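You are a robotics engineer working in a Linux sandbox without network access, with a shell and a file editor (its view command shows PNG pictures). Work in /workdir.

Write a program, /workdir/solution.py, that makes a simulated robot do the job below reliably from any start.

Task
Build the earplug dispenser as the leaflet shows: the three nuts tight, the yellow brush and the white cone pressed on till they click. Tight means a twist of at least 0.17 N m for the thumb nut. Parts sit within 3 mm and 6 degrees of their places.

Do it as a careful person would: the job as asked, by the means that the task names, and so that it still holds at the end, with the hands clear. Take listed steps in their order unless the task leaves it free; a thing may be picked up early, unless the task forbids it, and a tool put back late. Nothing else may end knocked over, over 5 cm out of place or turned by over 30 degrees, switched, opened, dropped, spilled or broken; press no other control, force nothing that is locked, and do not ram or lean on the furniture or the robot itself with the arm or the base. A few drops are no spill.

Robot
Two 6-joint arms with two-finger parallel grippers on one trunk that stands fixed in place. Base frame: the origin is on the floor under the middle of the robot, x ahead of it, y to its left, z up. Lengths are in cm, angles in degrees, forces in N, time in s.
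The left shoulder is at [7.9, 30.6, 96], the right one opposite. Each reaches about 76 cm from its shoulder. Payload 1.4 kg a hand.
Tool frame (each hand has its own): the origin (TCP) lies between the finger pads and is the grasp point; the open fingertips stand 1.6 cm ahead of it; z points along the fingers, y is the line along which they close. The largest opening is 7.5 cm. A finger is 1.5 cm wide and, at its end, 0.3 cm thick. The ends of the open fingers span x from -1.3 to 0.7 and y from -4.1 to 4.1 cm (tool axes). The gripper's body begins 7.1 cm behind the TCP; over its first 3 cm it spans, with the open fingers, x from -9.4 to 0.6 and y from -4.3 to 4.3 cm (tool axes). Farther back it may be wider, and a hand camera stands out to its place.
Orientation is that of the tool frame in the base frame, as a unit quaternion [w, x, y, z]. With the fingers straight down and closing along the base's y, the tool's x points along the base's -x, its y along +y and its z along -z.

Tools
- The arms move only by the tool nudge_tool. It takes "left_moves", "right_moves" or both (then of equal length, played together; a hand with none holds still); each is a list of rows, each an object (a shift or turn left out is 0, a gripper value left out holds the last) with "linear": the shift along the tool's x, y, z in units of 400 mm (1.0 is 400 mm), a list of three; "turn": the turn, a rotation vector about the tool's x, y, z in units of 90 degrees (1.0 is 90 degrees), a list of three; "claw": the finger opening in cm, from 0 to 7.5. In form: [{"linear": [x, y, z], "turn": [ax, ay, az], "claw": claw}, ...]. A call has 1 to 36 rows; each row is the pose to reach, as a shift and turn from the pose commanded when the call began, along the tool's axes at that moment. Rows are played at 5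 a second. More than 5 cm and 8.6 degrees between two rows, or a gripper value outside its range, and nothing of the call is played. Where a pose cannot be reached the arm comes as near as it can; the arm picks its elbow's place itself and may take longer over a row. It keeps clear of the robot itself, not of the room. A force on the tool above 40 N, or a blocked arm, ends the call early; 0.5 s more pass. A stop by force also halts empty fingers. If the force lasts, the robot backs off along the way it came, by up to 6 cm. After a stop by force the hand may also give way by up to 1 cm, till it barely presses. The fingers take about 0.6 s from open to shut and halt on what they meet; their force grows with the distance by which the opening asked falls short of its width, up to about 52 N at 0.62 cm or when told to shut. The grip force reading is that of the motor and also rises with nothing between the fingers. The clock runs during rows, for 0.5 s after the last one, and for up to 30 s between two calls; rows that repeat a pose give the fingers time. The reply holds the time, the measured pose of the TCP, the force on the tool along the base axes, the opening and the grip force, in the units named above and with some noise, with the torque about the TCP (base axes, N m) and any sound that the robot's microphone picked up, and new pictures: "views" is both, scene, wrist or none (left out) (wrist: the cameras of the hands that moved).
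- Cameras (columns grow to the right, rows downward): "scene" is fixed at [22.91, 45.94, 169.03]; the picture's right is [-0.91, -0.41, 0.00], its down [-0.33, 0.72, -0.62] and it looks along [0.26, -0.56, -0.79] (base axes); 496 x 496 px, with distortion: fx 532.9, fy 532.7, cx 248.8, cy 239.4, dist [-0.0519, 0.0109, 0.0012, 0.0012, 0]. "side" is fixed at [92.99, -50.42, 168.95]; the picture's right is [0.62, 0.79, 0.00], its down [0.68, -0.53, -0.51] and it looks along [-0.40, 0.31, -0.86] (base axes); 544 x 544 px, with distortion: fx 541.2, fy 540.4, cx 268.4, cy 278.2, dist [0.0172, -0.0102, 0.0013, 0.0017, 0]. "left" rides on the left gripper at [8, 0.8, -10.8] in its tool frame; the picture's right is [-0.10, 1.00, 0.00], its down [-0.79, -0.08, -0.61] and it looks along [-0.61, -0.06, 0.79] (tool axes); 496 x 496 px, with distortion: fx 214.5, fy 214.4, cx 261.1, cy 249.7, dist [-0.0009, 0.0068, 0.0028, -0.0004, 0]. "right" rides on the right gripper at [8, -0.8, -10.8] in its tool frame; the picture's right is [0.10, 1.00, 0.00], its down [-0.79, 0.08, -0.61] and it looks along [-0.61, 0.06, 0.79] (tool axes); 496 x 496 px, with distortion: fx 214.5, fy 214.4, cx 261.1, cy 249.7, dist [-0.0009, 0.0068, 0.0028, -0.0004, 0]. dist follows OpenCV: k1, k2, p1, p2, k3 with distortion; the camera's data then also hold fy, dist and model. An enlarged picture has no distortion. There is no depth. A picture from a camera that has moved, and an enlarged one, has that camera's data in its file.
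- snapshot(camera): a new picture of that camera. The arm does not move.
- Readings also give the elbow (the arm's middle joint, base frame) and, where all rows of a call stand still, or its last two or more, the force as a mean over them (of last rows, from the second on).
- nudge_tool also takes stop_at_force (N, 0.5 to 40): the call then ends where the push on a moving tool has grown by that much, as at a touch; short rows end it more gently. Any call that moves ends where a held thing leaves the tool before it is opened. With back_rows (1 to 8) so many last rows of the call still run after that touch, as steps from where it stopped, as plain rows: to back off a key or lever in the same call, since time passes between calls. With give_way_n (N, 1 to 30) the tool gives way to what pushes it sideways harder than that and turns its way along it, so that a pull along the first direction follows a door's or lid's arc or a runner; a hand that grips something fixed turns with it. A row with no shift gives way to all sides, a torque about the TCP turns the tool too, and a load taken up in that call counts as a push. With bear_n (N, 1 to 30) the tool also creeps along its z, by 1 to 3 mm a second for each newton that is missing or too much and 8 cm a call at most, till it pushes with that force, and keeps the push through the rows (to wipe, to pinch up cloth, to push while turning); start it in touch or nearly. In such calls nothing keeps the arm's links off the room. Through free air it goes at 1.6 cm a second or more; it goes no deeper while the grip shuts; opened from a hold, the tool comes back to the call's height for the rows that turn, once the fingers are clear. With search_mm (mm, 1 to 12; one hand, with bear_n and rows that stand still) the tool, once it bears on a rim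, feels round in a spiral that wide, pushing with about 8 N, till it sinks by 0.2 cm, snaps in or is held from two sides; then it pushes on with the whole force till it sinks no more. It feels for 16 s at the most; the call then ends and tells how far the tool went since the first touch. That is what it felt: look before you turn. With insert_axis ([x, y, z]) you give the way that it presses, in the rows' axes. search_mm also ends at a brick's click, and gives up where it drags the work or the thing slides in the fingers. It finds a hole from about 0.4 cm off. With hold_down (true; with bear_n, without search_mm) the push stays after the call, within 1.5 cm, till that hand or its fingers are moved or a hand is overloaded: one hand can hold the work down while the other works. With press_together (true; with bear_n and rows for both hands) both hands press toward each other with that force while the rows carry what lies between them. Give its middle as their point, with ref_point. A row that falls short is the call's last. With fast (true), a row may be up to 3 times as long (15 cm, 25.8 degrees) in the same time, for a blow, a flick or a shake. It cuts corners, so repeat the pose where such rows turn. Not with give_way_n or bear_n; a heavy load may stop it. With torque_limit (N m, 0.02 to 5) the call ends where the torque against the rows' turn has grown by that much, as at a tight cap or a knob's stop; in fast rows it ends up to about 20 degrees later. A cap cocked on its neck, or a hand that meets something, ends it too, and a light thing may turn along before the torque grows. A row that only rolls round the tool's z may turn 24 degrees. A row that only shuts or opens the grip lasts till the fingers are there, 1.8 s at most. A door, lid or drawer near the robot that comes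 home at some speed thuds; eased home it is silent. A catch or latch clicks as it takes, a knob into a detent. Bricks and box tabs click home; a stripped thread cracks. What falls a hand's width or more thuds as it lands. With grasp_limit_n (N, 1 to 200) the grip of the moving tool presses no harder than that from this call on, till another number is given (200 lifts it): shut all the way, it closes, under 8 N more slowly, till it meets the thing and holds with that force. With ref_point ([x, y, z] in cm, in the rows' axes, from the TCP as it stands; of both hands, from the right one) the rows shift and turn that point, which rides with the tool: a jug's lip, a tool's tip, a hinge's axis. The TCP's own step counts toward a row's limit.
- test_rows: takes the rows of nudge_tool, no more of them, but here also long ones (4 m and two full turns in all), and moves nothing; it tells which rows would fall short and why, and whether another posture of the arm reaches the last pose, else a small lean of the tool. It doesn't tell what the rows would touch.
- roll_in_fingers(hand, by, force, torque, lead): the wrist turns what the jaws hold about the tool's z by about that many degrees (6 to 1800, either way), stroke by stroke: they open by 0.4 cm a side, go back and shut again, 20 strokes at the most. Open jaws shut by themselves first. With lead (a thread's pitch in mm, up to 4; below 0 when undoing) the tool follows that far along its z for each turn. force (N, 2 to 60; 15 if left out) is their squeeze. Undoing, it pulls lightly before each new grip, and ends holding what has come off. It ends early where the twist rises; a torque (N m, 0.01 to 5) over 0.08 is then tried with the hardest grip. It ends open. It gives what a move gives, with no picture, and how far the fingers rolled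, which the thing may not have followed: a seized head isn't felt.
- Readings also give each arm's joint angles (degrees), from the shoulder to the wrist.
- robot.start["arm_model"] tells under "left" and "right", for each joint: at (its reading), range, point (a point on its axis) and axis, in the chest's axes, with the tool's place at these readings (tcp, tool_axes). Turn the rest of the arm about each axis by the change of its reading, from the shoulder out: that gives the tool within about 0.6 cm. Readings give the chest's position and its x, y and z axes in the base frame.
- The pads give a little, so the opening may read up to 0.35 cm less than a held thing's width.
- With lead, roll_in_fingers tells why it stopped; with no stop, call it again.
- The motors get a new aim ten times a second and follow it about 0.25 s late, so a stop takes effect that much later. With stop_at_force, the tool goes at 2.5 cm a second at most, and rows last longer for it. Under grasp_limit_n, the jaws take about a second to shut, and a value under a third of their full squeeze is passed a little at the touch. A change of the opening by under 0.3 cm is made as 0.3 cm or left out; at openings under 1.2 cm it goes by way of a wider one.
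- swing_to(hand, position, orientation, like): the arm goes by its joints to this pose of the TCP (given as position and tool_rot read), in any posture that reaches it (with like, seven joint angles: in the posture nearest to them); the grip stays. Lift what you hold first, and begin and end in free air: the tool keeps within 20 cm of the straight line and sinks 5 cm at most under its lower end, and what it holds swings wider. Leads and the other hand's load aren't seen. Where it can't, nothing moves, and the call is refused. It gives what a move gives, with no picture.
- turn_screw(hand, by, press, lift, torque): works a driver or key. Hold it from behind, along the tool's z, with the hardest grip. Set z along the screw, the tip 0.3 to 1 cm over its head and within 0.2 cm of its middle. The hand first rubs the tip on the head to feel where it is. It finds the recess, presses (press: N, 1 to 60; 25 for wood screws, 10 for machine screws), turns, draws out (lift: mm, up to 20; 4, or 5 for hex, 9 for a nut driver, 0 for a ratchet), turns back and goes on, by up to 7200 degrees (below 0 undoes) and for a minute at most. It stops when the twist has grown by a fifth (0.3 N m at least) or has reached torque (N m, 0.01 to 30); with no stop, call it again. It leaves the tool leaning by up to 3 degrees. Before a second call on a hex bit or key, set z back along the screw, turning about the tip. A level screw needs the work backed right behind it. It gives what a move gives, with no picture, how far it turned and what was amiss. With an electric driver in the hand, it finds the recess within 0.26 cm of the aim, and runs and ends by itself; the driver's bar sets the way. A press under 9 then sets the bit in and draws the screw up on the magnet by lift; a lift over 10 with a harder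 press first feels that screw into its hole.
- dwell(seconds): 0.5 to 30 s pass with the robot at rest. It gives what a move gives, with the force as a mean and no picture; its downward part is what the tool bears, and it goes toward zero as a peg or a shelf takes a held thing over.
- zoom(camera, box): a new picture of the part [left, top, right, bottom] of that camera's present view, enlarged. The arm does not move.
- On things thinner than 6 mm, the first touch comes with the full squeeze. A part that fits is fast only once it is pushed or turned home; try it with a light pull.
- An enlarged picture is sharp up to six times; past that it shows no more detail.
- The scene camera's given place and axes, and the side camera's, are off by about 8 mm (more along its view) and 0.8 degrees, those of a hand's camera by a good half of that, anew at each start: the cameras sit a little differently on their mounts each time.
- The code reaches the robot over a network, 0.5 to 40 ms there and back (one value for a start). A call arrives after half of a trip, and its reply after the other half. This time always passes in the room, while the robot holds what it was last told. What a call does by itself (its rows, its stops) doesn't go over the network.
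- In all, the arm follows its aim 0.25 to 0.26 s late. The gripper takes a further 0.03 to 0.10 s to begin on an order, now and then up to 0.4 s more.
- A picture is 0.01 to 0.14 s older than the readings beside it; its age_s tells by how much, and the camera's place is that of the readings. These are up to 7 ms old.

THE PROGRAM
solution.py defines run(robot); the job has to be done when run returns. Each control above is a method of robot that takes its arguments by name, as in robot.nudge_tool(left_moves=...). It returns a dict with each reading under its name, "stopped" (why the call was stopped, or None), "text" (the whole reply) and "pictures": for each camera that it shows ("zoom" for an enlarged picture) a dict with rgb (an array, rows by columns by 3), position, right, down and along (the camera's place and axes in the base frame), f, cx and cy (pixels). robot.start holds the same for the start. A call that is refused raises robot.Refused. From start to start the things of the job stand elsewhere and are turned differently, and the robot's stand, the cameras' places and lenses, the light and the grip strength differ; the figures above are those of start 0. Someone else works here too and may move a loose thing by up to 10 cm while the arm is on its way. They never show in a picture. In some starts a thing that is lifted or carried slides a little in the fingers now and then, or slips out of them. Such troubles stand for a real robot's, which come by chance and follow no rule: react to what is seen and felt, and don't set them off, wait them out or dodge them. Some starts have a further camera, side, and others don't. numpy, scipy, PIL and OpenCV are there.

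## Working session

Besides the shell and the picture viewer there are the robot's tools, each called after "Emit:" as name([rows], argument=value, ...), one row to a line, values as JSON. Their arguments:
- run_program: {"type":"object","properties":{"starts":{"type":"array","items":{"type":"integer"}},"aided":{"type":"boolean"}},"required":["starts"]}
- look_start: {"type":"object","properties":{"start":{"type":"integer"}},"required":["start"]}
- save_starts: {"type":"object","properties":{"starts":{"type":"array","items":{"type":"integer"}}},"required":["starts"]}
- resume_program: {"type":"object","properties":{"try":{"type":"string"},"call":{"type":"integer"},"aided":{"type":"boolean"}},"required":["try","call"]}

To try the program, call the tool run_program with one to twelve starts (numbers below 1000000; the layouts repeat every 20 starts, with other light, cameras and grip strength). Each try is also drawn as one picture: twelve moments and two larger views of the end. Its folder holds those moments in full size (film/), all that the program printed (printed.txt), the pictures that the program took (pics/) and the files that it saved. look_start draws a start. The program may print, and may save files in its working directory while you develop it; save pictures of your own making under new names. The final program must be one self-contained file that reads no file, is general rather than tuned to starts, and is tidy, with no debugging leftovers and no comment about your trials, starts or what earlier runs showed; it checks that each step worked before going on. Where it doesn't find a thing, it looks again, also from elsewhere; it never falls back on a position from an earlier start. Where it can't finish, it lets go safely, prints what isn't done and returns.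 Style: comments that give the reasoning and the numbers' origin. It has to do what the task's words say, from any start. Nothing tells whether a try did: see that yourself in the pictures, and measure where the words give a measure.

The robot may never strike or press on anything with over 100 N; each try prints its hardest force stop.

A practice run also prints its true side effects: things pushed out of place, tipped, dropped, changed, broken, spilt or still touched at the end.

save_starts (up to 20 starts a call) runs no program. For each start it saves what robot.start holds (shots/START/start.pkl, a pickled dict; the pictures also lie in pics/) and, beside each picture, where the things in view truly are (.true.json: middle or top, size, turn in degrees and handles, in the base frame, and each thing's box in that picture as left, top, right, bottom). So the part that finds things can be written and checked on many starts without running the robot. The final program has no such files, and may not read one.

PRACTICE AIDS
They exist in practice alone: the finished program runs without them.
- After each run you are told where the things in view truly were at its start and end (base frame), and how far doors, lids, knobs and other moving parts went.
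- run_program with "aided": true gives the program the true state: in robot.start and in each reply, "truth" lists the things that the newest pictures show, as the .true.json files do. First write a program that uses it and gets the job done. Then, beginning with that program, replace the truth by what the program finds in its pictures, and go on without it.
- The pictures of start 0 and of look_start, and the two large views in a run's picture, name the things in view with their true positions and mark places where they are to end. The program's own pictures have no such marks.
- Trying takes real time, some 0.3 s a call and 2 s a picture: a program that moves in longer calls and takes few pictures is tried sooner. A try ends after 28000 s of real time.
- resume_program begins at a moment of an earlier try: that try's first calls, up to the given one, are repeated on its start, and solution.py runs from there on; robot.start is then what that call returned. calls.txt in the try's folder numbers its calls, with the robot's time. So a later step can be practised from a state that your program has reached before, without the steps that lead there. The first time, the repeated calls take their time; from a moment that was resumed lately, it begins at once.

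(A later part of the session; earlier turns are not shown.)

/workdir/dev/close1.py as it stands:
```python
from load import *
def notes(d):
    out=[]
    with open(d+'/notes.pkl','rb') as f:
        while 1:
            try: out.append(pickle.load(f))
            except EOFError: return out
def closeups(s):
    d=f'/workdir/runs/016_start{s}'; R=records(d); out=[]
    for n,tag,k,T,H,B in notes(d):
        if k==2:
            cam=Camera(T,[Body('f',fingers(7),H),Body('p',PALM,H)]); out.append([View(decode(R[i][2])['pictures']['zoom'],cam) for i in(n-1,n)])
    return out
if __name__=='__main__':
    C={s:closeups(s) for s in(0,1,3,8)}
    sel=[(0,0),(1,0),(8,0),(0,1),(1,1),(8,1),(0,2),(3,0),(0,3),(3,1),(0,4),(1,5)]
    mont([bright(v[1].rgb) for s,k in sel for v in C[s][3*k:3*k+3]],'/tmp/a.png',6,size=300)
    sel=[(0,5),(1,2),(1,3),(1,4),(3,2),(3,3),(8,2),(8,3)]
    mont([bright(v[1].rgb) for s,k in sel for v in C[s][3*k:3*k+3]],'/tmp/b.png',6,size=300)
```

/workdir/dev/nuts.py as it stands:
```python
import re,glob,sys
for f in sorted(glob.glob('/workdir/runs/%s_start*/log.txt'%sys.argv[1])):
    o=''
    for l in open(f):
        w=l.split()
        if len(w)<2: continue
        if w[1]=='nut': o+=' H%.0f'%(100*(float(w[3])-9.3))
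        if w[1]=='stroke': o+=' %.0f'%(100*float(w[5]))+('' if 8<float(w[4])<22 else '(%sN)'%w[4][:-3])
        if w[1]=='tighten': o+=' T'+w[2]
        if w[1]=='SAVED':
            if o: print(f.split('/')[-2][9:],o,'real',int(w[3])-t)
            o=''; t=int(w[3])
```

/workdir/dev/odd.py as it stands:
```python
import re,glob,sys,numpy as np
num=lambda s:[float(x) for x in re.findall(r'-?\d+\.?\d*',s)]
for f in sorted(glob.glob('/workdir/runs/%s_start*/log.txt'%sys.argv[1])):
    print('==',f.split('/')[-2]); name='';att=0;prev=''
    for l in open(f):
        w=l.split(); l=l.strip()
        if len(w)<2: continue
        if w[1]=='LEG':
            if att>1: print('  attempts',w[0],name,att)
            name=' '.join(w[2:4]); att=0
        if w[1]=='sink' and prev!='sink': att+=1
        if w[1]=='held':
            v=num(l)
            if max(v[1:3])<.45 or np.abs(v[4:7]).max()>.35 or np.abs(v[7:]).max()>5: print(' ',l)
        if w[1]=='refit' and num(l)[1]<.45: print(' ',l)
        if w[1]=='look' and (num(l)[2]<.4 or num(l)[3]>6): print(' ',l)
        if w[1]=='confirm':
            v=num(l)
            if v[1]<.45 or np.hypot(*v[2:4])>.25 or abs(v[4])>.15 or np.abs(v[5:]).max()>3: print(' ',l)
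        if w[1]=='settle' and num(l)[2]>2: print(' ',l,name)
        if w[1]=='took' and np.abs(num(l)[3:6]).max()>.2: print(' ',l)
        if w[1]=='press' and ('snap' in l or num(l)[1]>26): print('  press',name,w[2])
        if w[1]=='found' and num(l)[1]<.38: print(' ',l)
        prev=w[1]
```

```bash
cd /workdir; rm -rf runs/*/pics; for d in runs/041*; do echo "== $d"; grep -v "^ real" $d/printed.txt | cut -c1-220 | head -20; done; python dev/odd.py 041 | cut -c1-200 | head -120
```

```text
== runs/041_start219
== runs/041_start220
== runs/041_start221
== runs/041_start222
== runs/041_start223
== runs/041_start224
== runs/041_start225
== runs/041_start226
== 041_start219
  attempts 141 cup right 2
  270 settle 10 2.12 long sleeve
== 041_start220
  attempts 237 long sleeve 2
  attempts 465 wheel left 2
  attempts 670 thumb nut 2
  press brush right 26
  press cone right 26
  1055 settle 10 4.11 card left
  1074 confirm card 0.58 [-0.03 -0.01 0.17 0.12 -0.52 -0.39]
== 041_start221
  attempts 226 long sleeve 3
  276 look right 0.00 0.54 6.58 [ 0.02 0. 0.19 0.09 -0.39 0.01]
  attempts 291 long sleeve 2
  attempts 379 short sleeve 2
  478 settle 10 2.12 glide ring
  attempts 512 glide ring 3
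  784 look right 0.00 0.51 6.26 [ 0.08 0.1 0.22 0.21 -0.41 -0. ]
  963 settle 3 3.80 thumb nut
  press brush right 20
  press cone right 26
== 041_start222
  219 look left 0.00 0.49 6.34 [-0.48 -0.01 -0.04 0.17 0.25 0.34]
  413 look right 0.00 0.36 1.17 [ 0.03 -0.07 -0.01 -0.05 0.03 -0.08]
  439 settle 10 2.66 glide ring
  attempts 471 glide ring 3
  attempts 542 wheel left 3
  898 settle 3 2.20 thumb nut
  press brush right 20
  press cone right 26
  1107 look left 0.00 0.51 6.97 [ 0.32 0.31 -0.03 0.01 -0.05 0.19]
  1147 look right 0.00 0.00 0.00 [0. 0. 0. 0. 0. 0.]
  1150 look right 0.00 0.00 0.00 [0. 0. 0. 0. 0. 0.]
== 041_start223
  112 held cup 0.61 0.63 -0.40 [ 0.16 -0. -0.4 ] [-0.13 0.52 0.14]
  343 confirm short sleeve 0.74 [ 0.23 0.1 -0.05 -0.08 0.56 0. ]
  attempts 434 glide ring 3
  512 held collar plate 0.60 0.55 0.11 [-0.4 0.05 0.13] [1.62 0.25 3.62]
  519 held collar plate 0.60 0.55 0.06 [-0.39 0.04 0.11] [1.96 0.29 3.78]
  526 held collar plate 0.65 0.60 0.04 [-0.38 0.04 0.09] [1.98 0.28 3.79]
  855 settle 3 4.23 thumb nut
  885 settle 3 2.56 thumb nut
  893 settle 3 2.46 thumb nut
  901 settle 3 2.44 thumb nut
  909 settle 3 4.12 thumb nut
  942 look right 0.00 0.59 6.01 [-0.16 -0.49 0.1 0.41 -0.32 -0.35]
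  press brush right 20
  1097 held cone 0.26 0.28 -1.06 [ 0.63 -0.07 -0.74] [-2.62 1.69 2.6 ]
  1102 held cone 0.30 0.51 0.23 [-0.18 -0.09 -0.02] [-9.83 -2.73 8.49]
  1114 held cone 0.56 0.62 0.17 [-0.12 -0.11 -0.03] [-9.81 -0.62 9.99]
  press cone right 20
  attempts 1194 card left 3
== 041_start224
  369 look right 0.00 0.37 0.72 [-0.02 -0.02 -0.02 -0.04 0.04 0.04]
  attempts 425 glide ring 3
  753 look left 0.00 0.64 6.27 [ 0.26 0.08 -0.09 -0.02 0.23 -0.02]
  874 look right 0.00 0.50 6.06 [-0.1 -0.25 0.04 -0.19 0.1 -0.28]
  883 look right 0.00 0.53 6.11 [-0.12 -0.33 0.1 0.02 0.07 -0.48]
  904 confirm thumb nut 0.74 [ 0.06 0.25 -0.07 0.7 0.03 -0. ]
  911 settle 3 4.05 thumb nut
  919 settle 3 3.86 thumb nut
  927 settle 3 4.58 thumb nut
  935 settle 3 4.12 thumb nut
  943 settle 3 5.37 thumb nut
  954 settle 3 5.04 thumb nut
  962 settle 3 5.04 thumb nut
  970 settle 3 3.75 thumb nut
  978 settle 3 5.42 thumb nut
  986 settle 3 4.29 thumb nut
  994 settle 3 4.92 thumb nut
  1002 settle 3 5.11 thumb nut
  1010 settle 3 4.16 thumb nut
  1021 settle 3 5.18 thumb nut
  1029 settle 3 5.15 thumb nut
  1037 settle 3 4.97 thumb nut
  1045 settle 3 5.00 thumb nut
  1056 settle 3 5.33 thumb nut
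  1067 settle 3 5.16 thumb nut
  1075 settle 3 5.14 thumb nut
  1086 settle 3 5.12 thumb nut
  1094 settle 3 5.16 thumb nut
  1102 settle 3 4.94 thumb nut
  1110 settle 3 4.65 thumb nut
  1118 settle 3 5.07 thumb nut
  1126 settle 3 5.47 thumb nut
  1137 settle 3 5.17 thumb nut
  1145 settle 3 3.79 thumb nut
  1153 settle 3 4.99 thumb nut
  1165 settle 3 5.10 thumb nut
  1179 settle 3 5.24 thumb nut
  1191 settle 3 2.44 thumb nut
  1204 settle 3 3.69 thumb nut
  1219 settle 3 3.78 thumb nut
  1227 settle 3 3.79 thumb nut
  1244 settle 3 3.77 thumb nut
  1252 settle 3 3.84 thumb nut
  1260 settle 3 3.81 thumb nut
  1268 settle 3 3.85 thumb nut
  1276 settle 3 3.17 thumb nut
  1284 settle 3 2.84 thumb nut
  1301 settle 3 3.58 thumb nut
  1309 settle 3 3.82 thumb nut
  1317 settle 3 3.87 thumb nut
  1335 settle 3 3.19 thumb nut
  1343 settle 3 3.79 thumb nut
  1355 settle 3 3.81 thumb nut
  press brush right 20
  press cone right 26
  1492 look right 0.00 0.00 0.00 [0. 0. 0. 0. 0. 0.]
  1495 look right 0.00 0.00 0.00 [0. 0. 0. 0. 0. 0.]
  1519 confirm tube 0.54 [ 0.09 0.25 0.03 0.82 -0.36 0. ]
== 041_start225
  332 settle 10 2.14 short sleeve
  367 settle 10 2.52 short sleeve
  390 look right 0.00 0.37 1.19 [ 0.03 -0.06 -0.04 -0.04 0.06 -0.12]
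  794 settle 3 2.01 thumb nut
  847 settle 8 7.96 thumb nut
  press brush right 20
  press cone right 20
```

```bash
cd /workdir; python dev/nuts.py 041 | cut -c1-200 | head -60; ls runs/041_start220 | head -30
```

```text
220  H59 6 8 8 7 7 5 9 H45 8 4 6 6 8 9 8 H31 9 8 9 7 10 9 9 H17 8 10 10 12 6 10 5 H4 9 12 T70 T70 T12 H0 real 757
220  H60 7 6 9 5 6 8 4 H42 6 5 4 6 7 9 6 H24 7 5 5 6 5 9 9 H7 9 5 7 T90 H-2 real 1253
220  H60 4 7 8 5 6 7 4 H36 5 10 9 7 8 9 4 H13 4 7 6 3 T81 H-1 real 786
221  H59 12 8(7N) 2 7(6N) 11(6N) 10(6N) 10(7N) H46 9(6N) 8(7N) 10(6N) 5(7N) 9(6N) 10(7N) 7(7N) H32 8(7N) 9(6N) 10(7N) 8(6N) 8(7N) 6(6N) 6(7N) H19 10(6N) 6(7N) 11(6N) 5(7N) 7(6N) 7(7N) 7(7N) H5 4(7N) 1
221  H59 7 9(6N) 11(7N) 10(7N) 5(7N) 9 7(6N) H42 7(7N) 11(7N) 10(7N) 4 11 11 8(6N) H27 9(7N) 7 5(6N) 11 10(7N) 7(7N) 8(7N) H11 6 7(6N) 7(7N) 12(7N) T90 T62 H2 real 1232
221  H58 4 6(6N) 10 9(7N) 6(8N) 5 4(7N) H33 7(7N) 7 10 H23 9(7N) 11 9(6N) 9(6N) 9 6 9(6N) H1 T125 T28 H-3 real 808
222  H59 6 13(6N) 6(6N) 7(6N) 5(6N) 10(5N) 8(6N) H44 6(6N) 7(6N) 11(6N) 7(7N) 6(7N) 9(6N) 9(5N) H30 10(7N) 10(5N) 8(7N) 5(7N) 11(6N) 7 6(7N) H16 9(6N) 9(6N) 8(7N) 10(6N) 13(7N) 7(7N) 7(7N) H2 9 T70 T7
222  H60 11 9(7N) 11(6N) 8(6N) 4(7N) 11(6N) 7(6N) H46 7(6N) 7 8(6N) 8(7N) 7 7(7N) 6 H34 4(6N) 9 6(7N) 4 3(6N) 7(6N) 7(7N) H13 6(5N) 2(5N) 6(7N) 5(7N) 9(7N) T95 T95 H1 8(6N) T70 H-2 real 1471
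222  H61 7 8(6N) 11(5N) 9(6N) 8 9(7N) 6(6N) H37 9(6N) 9(6N) 6(6N) 5 9(7N) 3(5N) 5(7N) H15 10(5N) 7(7N) 5 6(7N) 8(5N) T55 H0 real 846
223  H59 8 9(7N) 8 13(7N) 8 7(7N) 8 H44 9(6N) 7 11(6N) 8 6(7N) 6 6(7N) H30 8 9(7N) 6 7(7N) 8 8(7N) 8 H18 8(6N) 8 7(6N) 10 7(7N) 9 8(7N) H6 11 9(7N) 4 T70 T24 H1 real 660
223  H57 13 8 8(6N) 7 8 13 9 H45 10 10 9 9 11 9 9 H33 10 6 9 10(6N) 9 9 6 H23 8 13 11(7N) 9 8 8(7N) 7 H12 7 5 6(6N) 8 9 H4 10 6(6N) T65 H0 H-1 H-1 H-1 T20 H-1 real 1575
223  H60 3 5 6 6(6N) 6 8 5 H34 7(6N) 4 7 5 4(6N) 6(7N) 6 H12 6 4 10(6N) 16 T20 H-1 real 810
224  H60 9 9(7N) 7 8(7N) 7 8(6N) 6(7N) H46 7 8(7N) 9 11 12 10(6N) 4 H34 6(7N) 6 5(7N) 10(7N) 10 12(8N) 12(7N) H22 5 8(7N) 12(7N) 7(7N) 6(7N) 8(7N) 9 H10 10(6N) 4 8(6N) 7 8(7N) 9(7N) T65 H1 12 T12 H1 r
224  H60 7(7N) 6(6N) 12 7(8N) 11 7 10(7N) H42 11 10 7(7N) 9 9 9 6(7N) H26 8 7 5(7N) 6 8 9(7N) 10 H8 12(8N) 9 12(7N) T58 H-1 real 946
224  H59 H59 H59 H60 H59 H58 9(7N) H55 H55 H55 H55 H55 H55 H55 H55 3 H51 H51 H51 H51 6 H48 5(7N) H45 H46 6(8N) H42 H42 H42 H42 H42 H42 4 H39 H39 H39 6 H36 1 H32 6(6N) H30 6 H27 6 4 H21 H21 11(7N) 6(7N
225  H60 10 10 7 10 10 5 9 H45 12 8 11 7 9 6 10 H30 8 5 6 10 8 6 4 H17 10 7 9 12 7 8 7 H6 5 5 5 T55 H1 real 718
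225  H61 7 7 4 8 8 5 6 H46 7 6 9 9 11 7 10 H30 11 7 9 10 9 7 11 H14 5 9 9 9 11 8 T80 H-1 T12 H-1 real 1359
225  H59 7(7N) 10 6 7 6 8 9 H37 4 5 6 8 6 12 7 H14 8 9 7 6 T84 H0 real 955
226  H59 6 5(7N) 1(6N) 4 4(6N) 7(5N) 4(7N) H25 4(6N) 2(6N) 7(6N) 3(6N) 5(7N) 5 T97 H-2 real 565
226  H57 1(8N) 8(6N) 5(7N) 3 3(7N) 6(6N) 8(6N) H11 6(7N) 8 T220 T12 H-7 real 451
226  H57 10 6 7(7N) 6(7N) 6(6N) 4 -1 H12 4(6N) 3 T220 T12 H-4 real 636
calls.txt
ck_1030.pkl
ck_1074.pkl
ck_1106.pkl
ck_113.pkl
ck_151.pkl
ck_184.pkl
ck_237.pkl
ck_279.pkl
ck_313.pkl
ck_343.pkl
ck_369.pkl
ck_407.pkl
ck_465.pkl
ck_498.pkl
ck_552.pkl
ck_670.pkl
ck_708.pkl
ck_828.pkl
ck_84.pkl
ck_860.pkl
ck_936.pkl
ck_975.pkl
film
film.png
log.txt
notes.pkl
printed.txt
rec.pkl
solution.py
```

```bash
cd /workdir; for d in runs/041*; do echo "== $d"; grep -n "TROUBLE\|ot done\|built\|is done\|STOP" $d/log.txt | grep -v "in row [12] .*held thing left" | cut -c1-220 | head -24; tail -1 $d/log.txt | cut -c1-250; done
```

```text
== runs/041_start219
456:695 TROUBLE a nut is not on its rod
460:699 TROUBLE a nut is not on its rod
464:703 TROUBLE a nut is not on its rod
467:Not done: thumb nut, thumb nut, thumb nut, brush, cone, card, tube, lid.
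Not done: thumb nut, thumb nut, thumb nut, brush, cone, card, tube, lid.
== runs/041_start220
738:The dispenser is built.
The dispenser is built.
== runs/041_start221
507:747 STOP ['stopped in row 7 (right hand): the held thing left the tool; the commanded pose is now the measured one']
508:748 TROUBLE the thumb nut slipped out of the fingers
685:1017 TROUBLE the brush can't be reached
693:1029 STOP ["left hand out of reach, approached as far as the arm can: row 25 (row 25: the arm would meet the robot's body; short by 0.4 cm and 0.0 degrees)"]
832:The dispenser is built.
The dispenser is built.
== runs/041_start222
777:The dispenser is built.
The dispenser is built.
== runs/041_start223
801:The dispenser is built.
The dispenser is built.
== runs/041_start224
671:1166 TROUBLE a nut does not get tight
879:The dispenser is built.
The dispenser is built.
== runs/041_start225
514:830 STOP ["right hand out of reach, approached as far as the arm can: row 4 (row 4: the arm would meet the robot's body; short by 0.7 cm and 1.0 degrees)"]
515:832 STOP ["right hand out of reach, approached as far as the arm can: row 1 (row 1: the arm would meet the robot's body; short by 1.5 cm and 2.0 degrees)"]
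516:834 STOP ["right hand out of reach, approached as far as the arm can: row 1 (row 1: the arm would meet the robot's body; short by 1.7 cm and 2.0 degrees)"]
517:836 STOP ["right hand out of reach, approached as far as the arm can: row 1 (row 1: the arm would meet the robot's body; short by 1.7 cm and 2.0 degrees)"]
518:838 STOP ["right hand out of reach, approached as far as the arm can: row 1 (row 1: the arm would meet the robot's body; short by 1.7 cm and 2.0 degrees)"]
519:840 STOP ["right hand out of reach, approached as far as the arm can: row 1 (row 1: the arm would meet the robot's body; short by 2.0 cm and 3.0 degrees)"]
520:842 STOP ["right hand out of reach, approached as far as the arm can: row 1 (row 1: the arm would meet the robot's body; short by 2.1 cm and 3.0 degrees)"]
521:844 STOP ["right hand out of reach, approached as far as the arm can: row 1 (row 1: the arm would meet the robot's body; short by 1.9 cm and 3.0 degrees)"]
522:846 STOP ["right hand out of reach, approached as far as the arm can: row 1 (row 1: the arm would meet the robot's body; short by 2.2 cm and 4.0 degrees)"]
524:847 TROUBLE the fingers don't get round the thumb nut
722:The dispenser is built.
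The dispenser is built.
== runs/041_start226
128:205 TROUBLE the axle plate is not where it was seen
608:The dispenser is built.
The dispenser is built.
```

```bash
cd /workdir; cat src/j_build.py
```

```text
# ---------------------------------------------------------------- fastening

TIGHT = 0.33  # N m: about twice what the task asks, since the reading is good to some hundredths only
SEATED = np.diag(1 / np.array([0.3, 0.3, 0.25, 3, 3, 8]))  # how well the open fingers must stand round a nut


class Fastening(Handling):
    """Screwing nuts down and pressing clips home."""

    def nut_height(self, arm, nut, sweep):
        """Look at a nut on its rod. Gives its height above its seat."""
        seat = inv(self.base.T) @ nut.T
        self.travel(arm, raised(self.base.T @ sweep[len(sweep) // 2], seat[2, 3] - NUT_SEAT + 2), 4.4)
        views = self.look(arm, [extent(nut, 1)], drift=0.2)
        seen = Part(NUT, nut.T)
        share = locate([(views[1], seen)], Free([seen], doubt((0.04, 0.04, 0.2), 0.5)),
                       [body for body in self.bodies if body is not nut], tries=2)
        note("nut", share, seen.T[2, 3], difference(self.base.T, np.eye(4)), views=views, bodies=[seen])
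        if share < 0.3:
            raise Trouble("a nut is not on its rod")
        nut.T[2, 3] = seen.T[2, 3]
        return max(nut.T[2, 3] - NUT_SEAT, 0)

    def turns(self, arm, nut, degrees):
        """Joint angles that centre the jaws on a nut and carry them round it, clockwise, by each of these angles."""
        hand, axis = arm.hand, pose(nut.middle)
        hand = moved(hand, hand[:3, 1] * (hand[:3, 1] @ (nut.middle - hand[:3, 3])))
        return arm.solve(np.array([axis @ pose(R=rot(-UP * a)) @ inv(axis) @ hand for a in degrees]))[0]

    def tighten(self, arm, nut, span, idle):
        """One stroke in small steps with the hardest grip. Tells whether the nut is tight.

        A seated nut takes about 0.015 N m more for each degree. idle is what the torque reads as a free nut turns."""
        arm.claw(0, 1, grasp_limit_n=200)
        done, twists = 0, [0, 0.1]
        path = self.turns(arm, nut, range(span + 1))
        while done < span and abs(arm.opening - NUT.width) < 0.4:
            step = min(15 if twists[-1] < 0.06 else 8 if twists[-1] < 0.17 else 4, span - done)
            way, aims = arm.lead(path[done + step:done:-4][::-1])
            twists.append(arm.send(aims, None, way)[arm.side + "_wrist_torque"][2] - idle)
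            done += step
            if twists[-1] > TIGHT and twists[-2] > TIGHT - 0.1:
                break
        note("tighten", done, np.array(twists[2:]), arm.opening)
        arm.send([arm.rest(arm.q)])
        return twists[-1] > TIGHT - 0.03 and twists[-2] > TIGHT - 0.1

    def screw_down(self, nut):
        """Run a nut down its thread with light strokes, which slip where it seats, and tighten it."""
        seat = moved(nut.T, UP * (NUT_SEAT - nut.T[2, 3]))
        relief = self.relief(nut)
        arm, (worth, sweep) = max(((arm, widest_sweep(arm, seat, relief)) for arm in self.arms), key=lambda way: way[1][0])
        if worth <= 3:
            raise Trouble("there is no room to turn a nut")
        sweep, span = inv(self.base.T) @ sweep, 5 * (len(sweep) - 1)
        readings, snug, unseen = [0.08], False, np.inf
        for _ in range(int(2 * 360 * THREAD / PITCH / span)):
            back = sweep[::-1]
            if unseen > 6:
                height, unseen, back = self.nut_height(arm, nut, sweep), 0, sweep[len(sweep) // 2::-1]
            # On the way back the fingertips stay beside the nut's head, but over the collar's wall.
            first = raised(self.base.T @ sweep[0], height)
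            path = arm.solve(np.r_[raised(self.base.T @ back, max(height, 0.6)), [first]])[0]
            way, aims = arm.lead(paced(np.r_[[arm.angles], path], 4.1))
            arm.send([arm.aim] + aims + [aims[-1]] * 2 + [arm.rest(way[-1])],
                     [max(arm.opening, 3.1)] * 3 + [4] * (len(aims) - 3) + [3.3] * 4, way[:-4], grasp_limit_n=200)
            unseen += 1
            if arm.settle(first, PAD, SEATED, 3) > 2.2:
                unseen = np.inf
            elif snug or height < 0.01:
                if self.tighten(arm, nut, span, np.median(readings)):
                    arm.claw(3.1, 1)
                    if self.nut_height(arm, nut, sweep) > 0.35:
                        raise Trouble("a nut jams above its seat")
                    nut.T[2, 3] = NUT_SEAT
                    return
                snug = False
            else:
                count = span // 8 + 1
                way, aims = arm.lead(self.turns(arm, nut, span * np.r_[np.arange(0.5, count), count] / count))
                reply = arm.send([arm.aim] + aims, NUT.width - 0.2, way)
                readings.append(reply[arm.side + "_wrist_torque"][2])
                note("stroke", height, arm.opening, reply[arm.side + "_grip_force"], readings[-1])
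                snug = height < 0.35 and readings[-1] > np.median(readings) + 0.055
                if reply[arm.side + "_grip_force"] > 4:
                    height = max(height - PITCH * span / 360, 0)
                    nut.T[2, 3] = NUT_SEAT + height
                else:
                    unseen = np.inf
            if unseen > 6:
                arm.claw(3.1, 1)
        raise Trouble("a nut does not get tight")

    def press_home(self, arm):
        """Press the held part straight down, each time harder, till it clicks. Push fits take 24 N at most.

        The pushes are short: the soft wrist trails them so far that a lasting one counts as a blocked arm."""
        for force in (14, 20, 26, 26, 31, 36):
            if not arm.clicked:
                light, hard = [arm.rest(arm.q) + arm.effort(arm.q, -f * UP) for f in (3, force)]
                arm.send(np.linspace(light, hard, 4)[[0, 1, 2, 3, 3, 2, 1, 0]])
                note("press", force, arm.held.T[:3, 3], arm.reply[arm.side + "_ft_force"], extra(arm.reply))
        if not arm.clicked:
            raise Trouble(f"the {arm.held.name} does not click")

    def confirm(self, arm, part, place):
        """Check by a look that a part which was let go sits at its place, and count it as built."""
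        kind = part.kind
        spin = rotvec(self.base.T[:3, :3].T @ part.T[:3, :3])[2]
        R = self.base.T[:3, :3] @ rot(UP * (kind.spins * round(spin / kind.spins) if kind.keyed else spin))
        home = inv(self.base.T) @ pose(apply(self.base.T, place), R)
        for again in (False, True):
            part.T = self.base.T @ home
            if again:
                self.travel(arm, self.lookout(arm, extent(part), ((19, 24), (55, 45, 65), (-25, 25, 0), [12]), part)[1], 7)
            views = self.look(arm, [extent(part, 0.7)], drift=0.1)
            free = Free([part], unspun(doubt((0.1, 0.1, 0.2 + kind.fall / 2), 2.5 / kind.size), part), pose(part.middle))
            share = locate(list(product(views, [part])), free, self.bodies, tries=3)
            miss = difference(free.T, free.start)
            sight = unit(part.middle - views[0].camera.T[:3, 3])
            if sight[2] < -0.6 and miss[2] < 0:  # it can't be under its place; from above it may only look so
                miss[:3] -= sight * miss[2] / sight[2]
            note("confirm", kind.name, share, miss, views=views, bodies=self.bodies)
            if (share > 0.3 and norm(miss[:2]) < 0.35 and miss[2] < (0.4 if kind is NUT else 0.2)
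                    and np.abs(miss[3:]).max() < max(5, 12 / kind.size)):
                part.T = self.base.T @ home
                self.loose.remove(part)
                self.built.append(part)
                return
        raise (Trouble if share > 0.4 else Gone)(f"the {kind.name} does not sit at its place")


# ---------------------------------------------------------------- the whole job

class Job(Fastening):
    """The leaflet's steps in their order. A step that goes wrong is begun anew."""

    leg = None

    def carry(self, leg, place):
        """Do one leg. Tells whether its part is now at its place."""
        self.leg = leg = self.take(leg)
        arm, part = leg.arm, leg.part
        if not leg.last:
            self.set_down(arm, leg.goal)
            return False
        goal = self.insert(leg, place)
        if part.kind in (BRUSH, CONE):
            self.press_home(arm)
        else:
            self.lower(arm, goal)
        self.let_go(arm)
        self.confirm(arm, part, place)
        return True

    def withdraw(self):
        """Open fingers that clasp something, and raise the hands that are at work."""
        for arm in self.arms:
            arm.held = None
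            if arm.reply[arm.side + "_grip_force"] > 4:
                arm.claw(arm.opening + 0.8)
            if not parked(arm):
                arm.line(raised(arm.hand, 4))

    def recover(self, trouble):
        """Free the hand, setting down what it holds, and find anew what is gone."""
        leg = self.leg
        if leg and leg.arm.held and not isinstance(trouble, Gone):
            self.set_down(leg.arm, easy_place(leg.arm, leg.start, self.relief(leg.part)))
        else:
            self.withdraw()
        if not self.sure:
            self.seek_base()
        if isinstance(trouble, Gone) and leg.part in self.loose:
            self.seek(leg.part)

    def persist(self, tries, step, *arguments):
        """Do a step, recovering and beginning it anew where it goes wrong."""
        trouble = None
        for _ in range(tries):
            try:
                if trouble:
                    self.recover(trouble)
                return step(*arguments)
            except Trouble as new:
                note("TROUBLE", new)
                print(f"Setback: {new}.")
                trouble = new
        raise trouble

    def bring(self, kind, place, spoilt, surveys):
        """Bring a part of this kind to a place in the dispenser. Gives that part, or None if it is nowhere to be found."""
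        for _ in range(5):
            while surveys and not any(part.kind is kind for part in self.loose):
                self.survey([kind], IN_REACH, surveys.pop(0))
            parts = [part for part in self.loose if part.kind is kind]
            if not parts:
                return None
            self.leg = plan(self, parts, place, spoilt)
            note("LEG", kind.name, self.leg.arm.side, self.leg.cost, self.leg.last, self.leg.arm.reply["clock"])
            if np.isinf(self.leg.cost):
                raise Gone(f"the {kind.name} can't be reached")
            try:
                if self.carry(self.leg, place):
                    return self.leg.part
            except Trouble:
                spoilt.append(self.leg.grasp)
                raise
        raise Trouble(f"no grasp suits the {kind.name}")

    def prepare(self):
        """Get to know the hands' cameras, and find the parts that lie about."""
        for arm in self.arms[::-1]:
            self.persist(3, self.seat_camera, arm)
        self.persist(3, self.survey, SCATTERED, NEAR_BOARD)

    def build(self, steps):
        """Do the steps, taking each off the list when it is done."""
        while steps:
            kind, place = steps[0]
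            save(self)
            part = self.persist(10, self.bring, kind, np.array(place), [], [-14, 14, 0])
            if not part:
                raise Trouble(f"the {kind.name} is nowhere to be found")
            if kind is NUT:
                save(self)
                self.persist(3, self.screw_down, part)
            steps.pop(0)

    def leave(self):
        """Put down what is still held, and take both hands away."""
        self.recover(None)
        for arm in self.arms:
            if not parked(arm):
                self.travel(arm, PARKED[arm.side])


def run(robot):
    steps = [(kind, place) for kind in KINDS for place in kind.places]
    try:
        job = Job(robot)
        try:
            job.prepare()
            job.build(steps)
        finally:
            job.persist(3, job.leave)
    except (Trouble, robot.Refused) as trouble:
        print(f"Stopped: {trouble}.")
    print("Not done: " + ", ".join(kind.name for kind, _ in steps) + "." if steps else "The dispenser is built.")
```

```bash
cd /workdir; sed -n 425,467p runs/041_start219/log.txt | cut -c1-200; timeout 120 python dev/show.py 041/219 confirm,nut 680 705; cat dev/note.py | head -30; cat dev/rec.py | head -50
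```

```text
651 stroke 0.35 2.32 6.70 0.07
653 settle 1 0.62
654 stroke 0.33 2.29 11.60 0.09
656 settle 1 0.60
657 stroke 0.32 2.32 6.90 0.08
660 settle 2 0.71
661 stroke 0.31 2.29 11.10 0.07
663 settle 1 1.05
664 stroke 0.29 2.32 7.10 0.07
666 settle 1 0.49
667 stroke 0.28 2.32 7.80 0.10
669 settle 1 0.64
670 stroke 0.26 2.29 11.00 0.11
674 look right 0.00 0.51 0.67 [ 0.03 0.08 -0.02 -0.05 0.01 -0.2 ]
674 nut 0.70 9.50 [-0.02 -0.05 0. 0. 0. 0.8 ]
676 settle 1 0.47
677 stroke 0.20 2.32 6.90 0.07
679 settle 1 0.42
680 stroke 0.18 2.32 7.40 0.10
682 settle 1 0.83
683 stroke 0.17 2.32 7.80 0.09
684 settle 0 0.98
685 stroke 0.16 2.29 11.50 0.08
686 settle 0 0.95
687 stroke 0.14 2.30 10.80 0.12
688 settle 0 0.91
689 stroke 0.13 2.30 11.40 0.10
690 settle 0 0.84
691 stroke 0.11 2.30 11.20 0.06
695 look right 0.00 0.49 0.44 [-0.03 0.04 0. 0.04 0.03 -0.27]
695 nut 0.00 9.40 [-0.02 -0.05 0. 0. 0. 1.07]
695 TROUBLE a nut is not on its rod
Setback: a nut is not on its rod.
699 look right 0.00 0.65 0.84 [-0.01 -0.11 -0.03 0.03 0.07 0.34]
699 nut 0.00 9.40 [-0.01 0.02 0. 0. 0. 0.72]
699 TROUBLE a nut is not on its rod
Setback: a nut is not on its rod.
703 look right 0.00 0.50 0.70 [ 0.06 -0.04 -0.02 -0.03 -0.02 0.46]
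703 nut 0.00 9.40 [-0.05 0.01 0. 0. 0. 0.27]
703 TROUBLE a nut is not on its rod
Setback: a nut is not on its rod.
Stopped: a nut is not on its rod.
Not done: thumb nut, thumb nut, thumb nut, brush, cone, card, tube, lid.
NOTE={'n':0,'shots':[]}
def note(*a,views=None,bodies=()):
    R=NOTE.get('robot'); n=R.n if R else 0
    print(n,*[('%.2f'%x if isinstance(x,(float,np.floating)) else str(x).replace('  ',' ').replace('  ',' ')) for x in a])
    if views and R and not NOTE.get('replay'):
        with open('notes.pkl','ab') as f: pickle.dump((n,a[0],len(views),views[0].camera.T,views[0].camera.blockers[0].T,[(b.name,b.T) for b in bodies]),f)
import pickle, sys, time, traceback
np.set_printoptions(precision=2, suppress=True, linewidth=200)
class Recorder:
    def __init__(s, robot):
        s.robot, s.f, s.n = robot, open('rec.pkl', 'wb'), 0
        s.start, s.Refused = robot.start, robot.Refused
        s.real = {}
        s.put('start', {}, robot.start)
    def put(s, name, kw, r):
        r = dict(r)
        r['pictures'] = {k: {**p, 'rgb': cv2.imencode('.png', p['rgb'])[1]} for k, p in (r.get('pictures') or {}).items()}
        pickle.dump((name, kw, r), s.f); s.f.flush()
    def __getattr__(s, name):
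        def call(**kw):
            t = time.time(); r = getattr(s.robot, name)(**kw); s.n += 1
            e = s.real.setdefault(name, [0, 0]); e[0] += 1; e[1] += time.time() - t
            s.put(name, kw, {**r, 'real': time.time() - t}); return r
        return call
real_run = run
def run(robot):
    out = sys.stdout; sys.stdout = open('log.txt', 'w', buffering=1); t = time.time(); R = Recorder(robot); msg = ''; NOTE['robot'] = R
    try: msg = main(R) or ''
    except Exception: msg = traceback.format_exc()[-600:]; traceback.print_exc(file=sys.stdout)
    sys.stdout = out
    print(msg, 'real %.0f' % (time.time() - t), {k: (v[0], round(v[1])) for k, v in R.real.items()})
```

View /tmp/a.png

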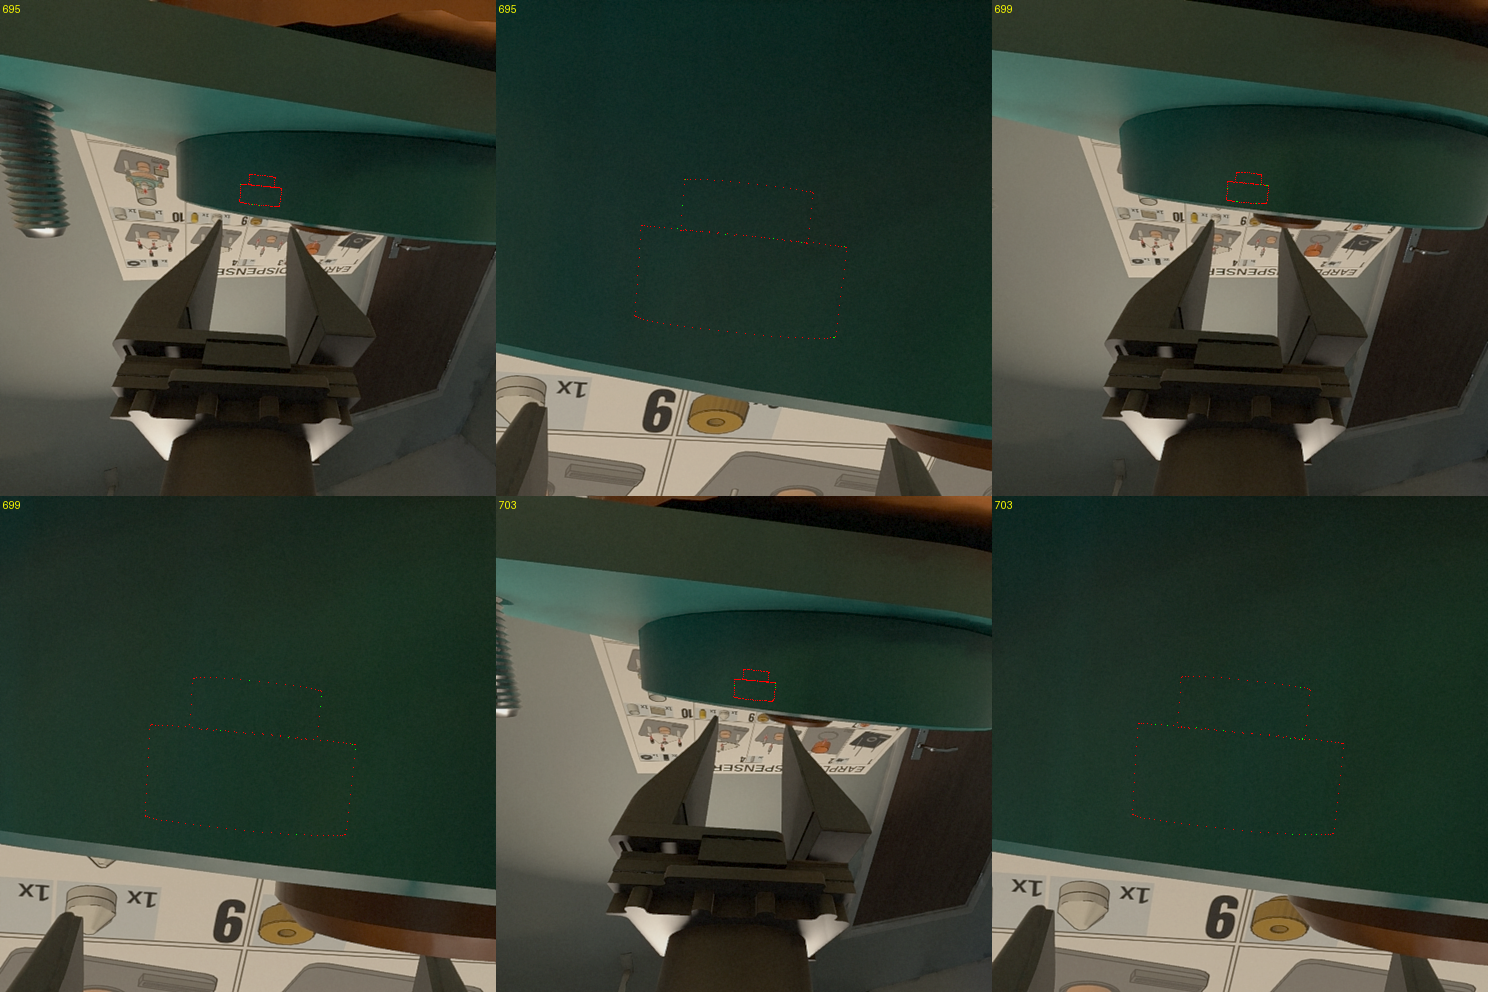

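```bash
cd /workdir; awk '$1>=895 && $1<=975' runs/041_start224/log.txt | cut -c1-160; timeout 100 python dev/show.py 041/224 right 950 965 | cut -c1-260 | head -20; timeout 120 python dev/show.py 041/224 nut 940 960;  awk '$1>=815 && $1<=880' runs/041_start225/log.txt | grep -v STOP | cut -c1-160
```

```text
895 sink [ 0.01 -0.03 -0.11] [-4.1, -0.3, -0.2]
896 sink [-0.03 -0.03 -0.23] [-6.2, -0.5, 1.9]
897 sink [-0.15 -0.05 -1.08] [-3.9, -0.9, 0.7]
899 look right 0.00 0.51 2.25 [ 0.02 -0. 0.03 0.08 -0.19 -0.06]
899 held thumb nut 0.62 0.55 0.16 [-0.07 -0.01 -0.03] [ 0.06 0.96 -0.05]
899 engaged [-0.1 -0.06 -1. ]
899 down 0.16 [-0.03 -0.02 0.16 -0.47 1.92 -0.15] [-3.9, -0.9, 0.7]
900 down 0.08 [ 0.05 -0.03 0.08 0.06 0.18 0.23] [-2.1, -0.1, 0.2]
904 look right 0.00 0.50 3.59 [ 0.03 -0.25 0.01 0.06 0.16 -0.38]
904 confirm thumb nut 0.74 [ 0.06 0.25 -0.07 0.7 0.03 -0. ]
904 SAVED real 4683
907 look right 0.00 0.53 1.34 [-0.15 0.19 -0.02 0.02 -0.04 -0.1 ]
907 nut 0.74 9.89 [ 0.31 -0.28 0. 0. 0. -1.29]
911 settle 3 4.05
915 look right 0.00 0.52 0.91 [-0.01 0.01 0. 0.1 -0.05 -0.07]
915 nut 0.62 9.89 [ 0.33 -0.26 0. 0. 0. -1.23]
919 settle 3 3.86
923 look right 0.00 0.55 1.29 [ 0.06 0. 0.03 0.14 -0. 0.04]
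923 nut 0.72 9.89 [ 0.28 -0.25 0. 0. 0. -1.27]
927 settle 3 4.58
931 look right 0.00 0.53 1.16 [-0.01 0.06 -0.01 0.14 0.01 -0.04]
931 nut 0.62 9.90 [ 0.29 -0.26 0. 0. 0. -1.22]
935 settle 3 4.12
939 look right 0.00 0.54 1.21 [-0.02 0.03 0.04 0.11 -0.01 0.13]
939 nut 0.75 9.89 [ 0.32 -0.29 0. 0. 0. -1.34]
943 settle 3 5.37
947 look right 0.00 0.54 0.89 [-0. 0.01 0.01 0.11 -0.02 -0.05]
947 nut 0.75 9.88 [ 0.33 -0.27 0. 0. 0. -1.3 ]
949 settle 1 0.64
950 stroke 0.58 2.32 7.80 0.09
954 settle 3 5.04
958 look right 0.00 0.54 0.55 [ 0.01 0.04 0.01 0.06 -0.03 -0.11]
958 nut 0.75 9.85 [ 0.31 -0.27 0. 0. 0. -1.19]
962 settle 3 5.04
966 look right 0.00 0.55 0.92 [ 0.01 0.04 0.02 0.1 -0.07 -0.03]
966 nut 0.77 9.85 [ 0.33 -0.27 0. 0. 0. -1.16]
970 settle 3 3.75
974 look right 0.00 0.52 0.93 [ 0.02 -0.02 -0.01 0.1 -0.02 0.05]
974 nut 0.75 9.85 [ 0.33 -0.25 0. 0. 0. -1.21]
950 nudge 19 [ 21.91  52.99 -33.4   50.99 -41.09  55.7 ] [58.47, -17.72, 87.45] [-7.2, -3.6, -0.4] 2.32 
951 nudge 27 [ -18.73    2.11   -4.97    2.24   82.08 -122.2 ] [60.41, -19.1, 87.97] [1.9, -0.2, 0.0] 3.32 
952 nudge 4 [ 0.3   0.47 -0.86  0.67 -0.81 -0.71] [60.49, -19.04, 87.84] [-1.1, 0.9, -0.5] 3.32 
953 nudge 4 [-0.05  0.24 -0.49  0.51  0.02 -0.4 ] [60.49, -19.09, 87.83] [-3.8, 0.4, 0.2] 3.28 
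954 nudge 4 [ 0.15  0.18 -0.43  0.52 -0.01 -0.6 ] [60.45, -18.96, 87.84] [-3.8, 1.1, -0.6] 3.28 
955 nudge 1 [-0.02  0.01  0.    0.2  -0.01  0.1 ] [60.37, -18.99, 87.81] [-2.4, 0.0, 0.0] 3.0 
956 nudge 19 [  9.16 -21.36  39.22 -41.94 -40.09  64.  ] [58.68, -18.4, 88.58] [0.1, -0.4, -0.5] 4.4 
959 nudge 20 [ -9.47  20.55 -37.75  40.42  40.51 -62.5 ] [60.41, -19.13, 87.97] [-2.2, -0.5, -0.1] 3.28 
960 nudge 4 [ 0.12  0.49 -0.76  0.59 -0.19 -0.8 ] [60.47, -19.08, 87.86] [-1.8, 0.5, -0.2] 3.28 
961 nudge 4 [ 0.07  0.21 -0.46  0.51 -0.01 -0.6 ] [60.46, -19.03, 87.86] [-5.1, 0.5, -1.4] 3.28 
962 nudge 4 [ 0.06  0.04 -0.15  0.22 -0.02 -0.1 ] [60.42, -18.99, 87.87] [-4.1, 0.6, -0.8] 3.28 
963 nudge 1 [-0.01  0.02 -0.06  0.07  0.   -0.  ] [60.42, -19.0, 87.88] [-4.4, 1.1, -1.9] 3.28 
964 nudge 19 [  9.13 -21.34  39.31 -41.98 -40.07  64.01] [58.67, -18.42, 88.56] [-1.6, -0.1, -0.4] 4.36 
819 look left 0.00 0.56 1.93 [-0.03 0.09 -0.01 0.03 0.21 0.08]
819 nut 0.64 9.29 [-0.02 -0.06 0. 0. 0. 0.27]
819 SAVED real 4323
819 LEG thumb nut right 2.84 True 1145.10
823 look right 0.00 0.72 1.53 [ 0.01 0.07 0. 0.12 -0.09 -0.02]
823 refit thumb nut 0.66 [-19.89 -5.75 -0.66] 50.91
826 look right 0.00 0.58 2.40 [-0.13 0.02 -0.03 -0.13 0.14 0.26]
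826 refit thumb nut 0.67 [-20.02 -5.89 -0.51] 48.37
829 settle 2 0.80
847 settle 8 7.96
847 TROUBLE the fingers don't get round the thumb nut
848 LEG thumb nut right 2.26 True 1602.80
851 look right 0.00 0.70 2.14 [-0.01 0.1 -0.02 0.09 -0.05 0.04]
851 refit thumb nut 0.71 [-19.96 -5.64 -0.63] 48.95
854 look right 0.00 0.57 2.05 [-0.09 0.04 -0.01 -0.05 0.14 0.25]
854 refit thumb nut 0.68 [-20.04 -5.85 -0.5 ] 48.30
858 look right 0.00 0.58 3.60 [ 0.12 -0.04 0.02 -0.01 -0.09 -0.11]
858 refit thumb nut 0.72 [-20.03 -5.7 -0.55] 48.76
860 settle 1 0.45
864 settle 3 1.04
866 took thumb nut right 2.27 50.30 [-0.03 -0.04 0.08 0.25 -0.43 1.12]
870 look right 0.00 0.57 4.47 [-0.07 -0.24 0.02 0.11 0.07 -0.41]
870 held thumb nut 0.69 0.62 0.26 [-0.13 -0.01 -0.02] [-0.01 -0.76 0.01]
875 settle 4 1.01
877 look right 0.00 0.57 2.63 [-0.03 0.13 0.02 0.14 0.01 0.25]
877 held thumb nut 0.69 0.65 0.31 [-0.13 -0.01 -0.01] [-0.18 -0.73 0.13]
879 settle 2 0.99
879 sink [0.08 0.03 0.45] [-0.8, 0.0, 0.3]
880 sink [-0.1 -0.01 -0.56] [-0.6, 0.6, -0.9]
```

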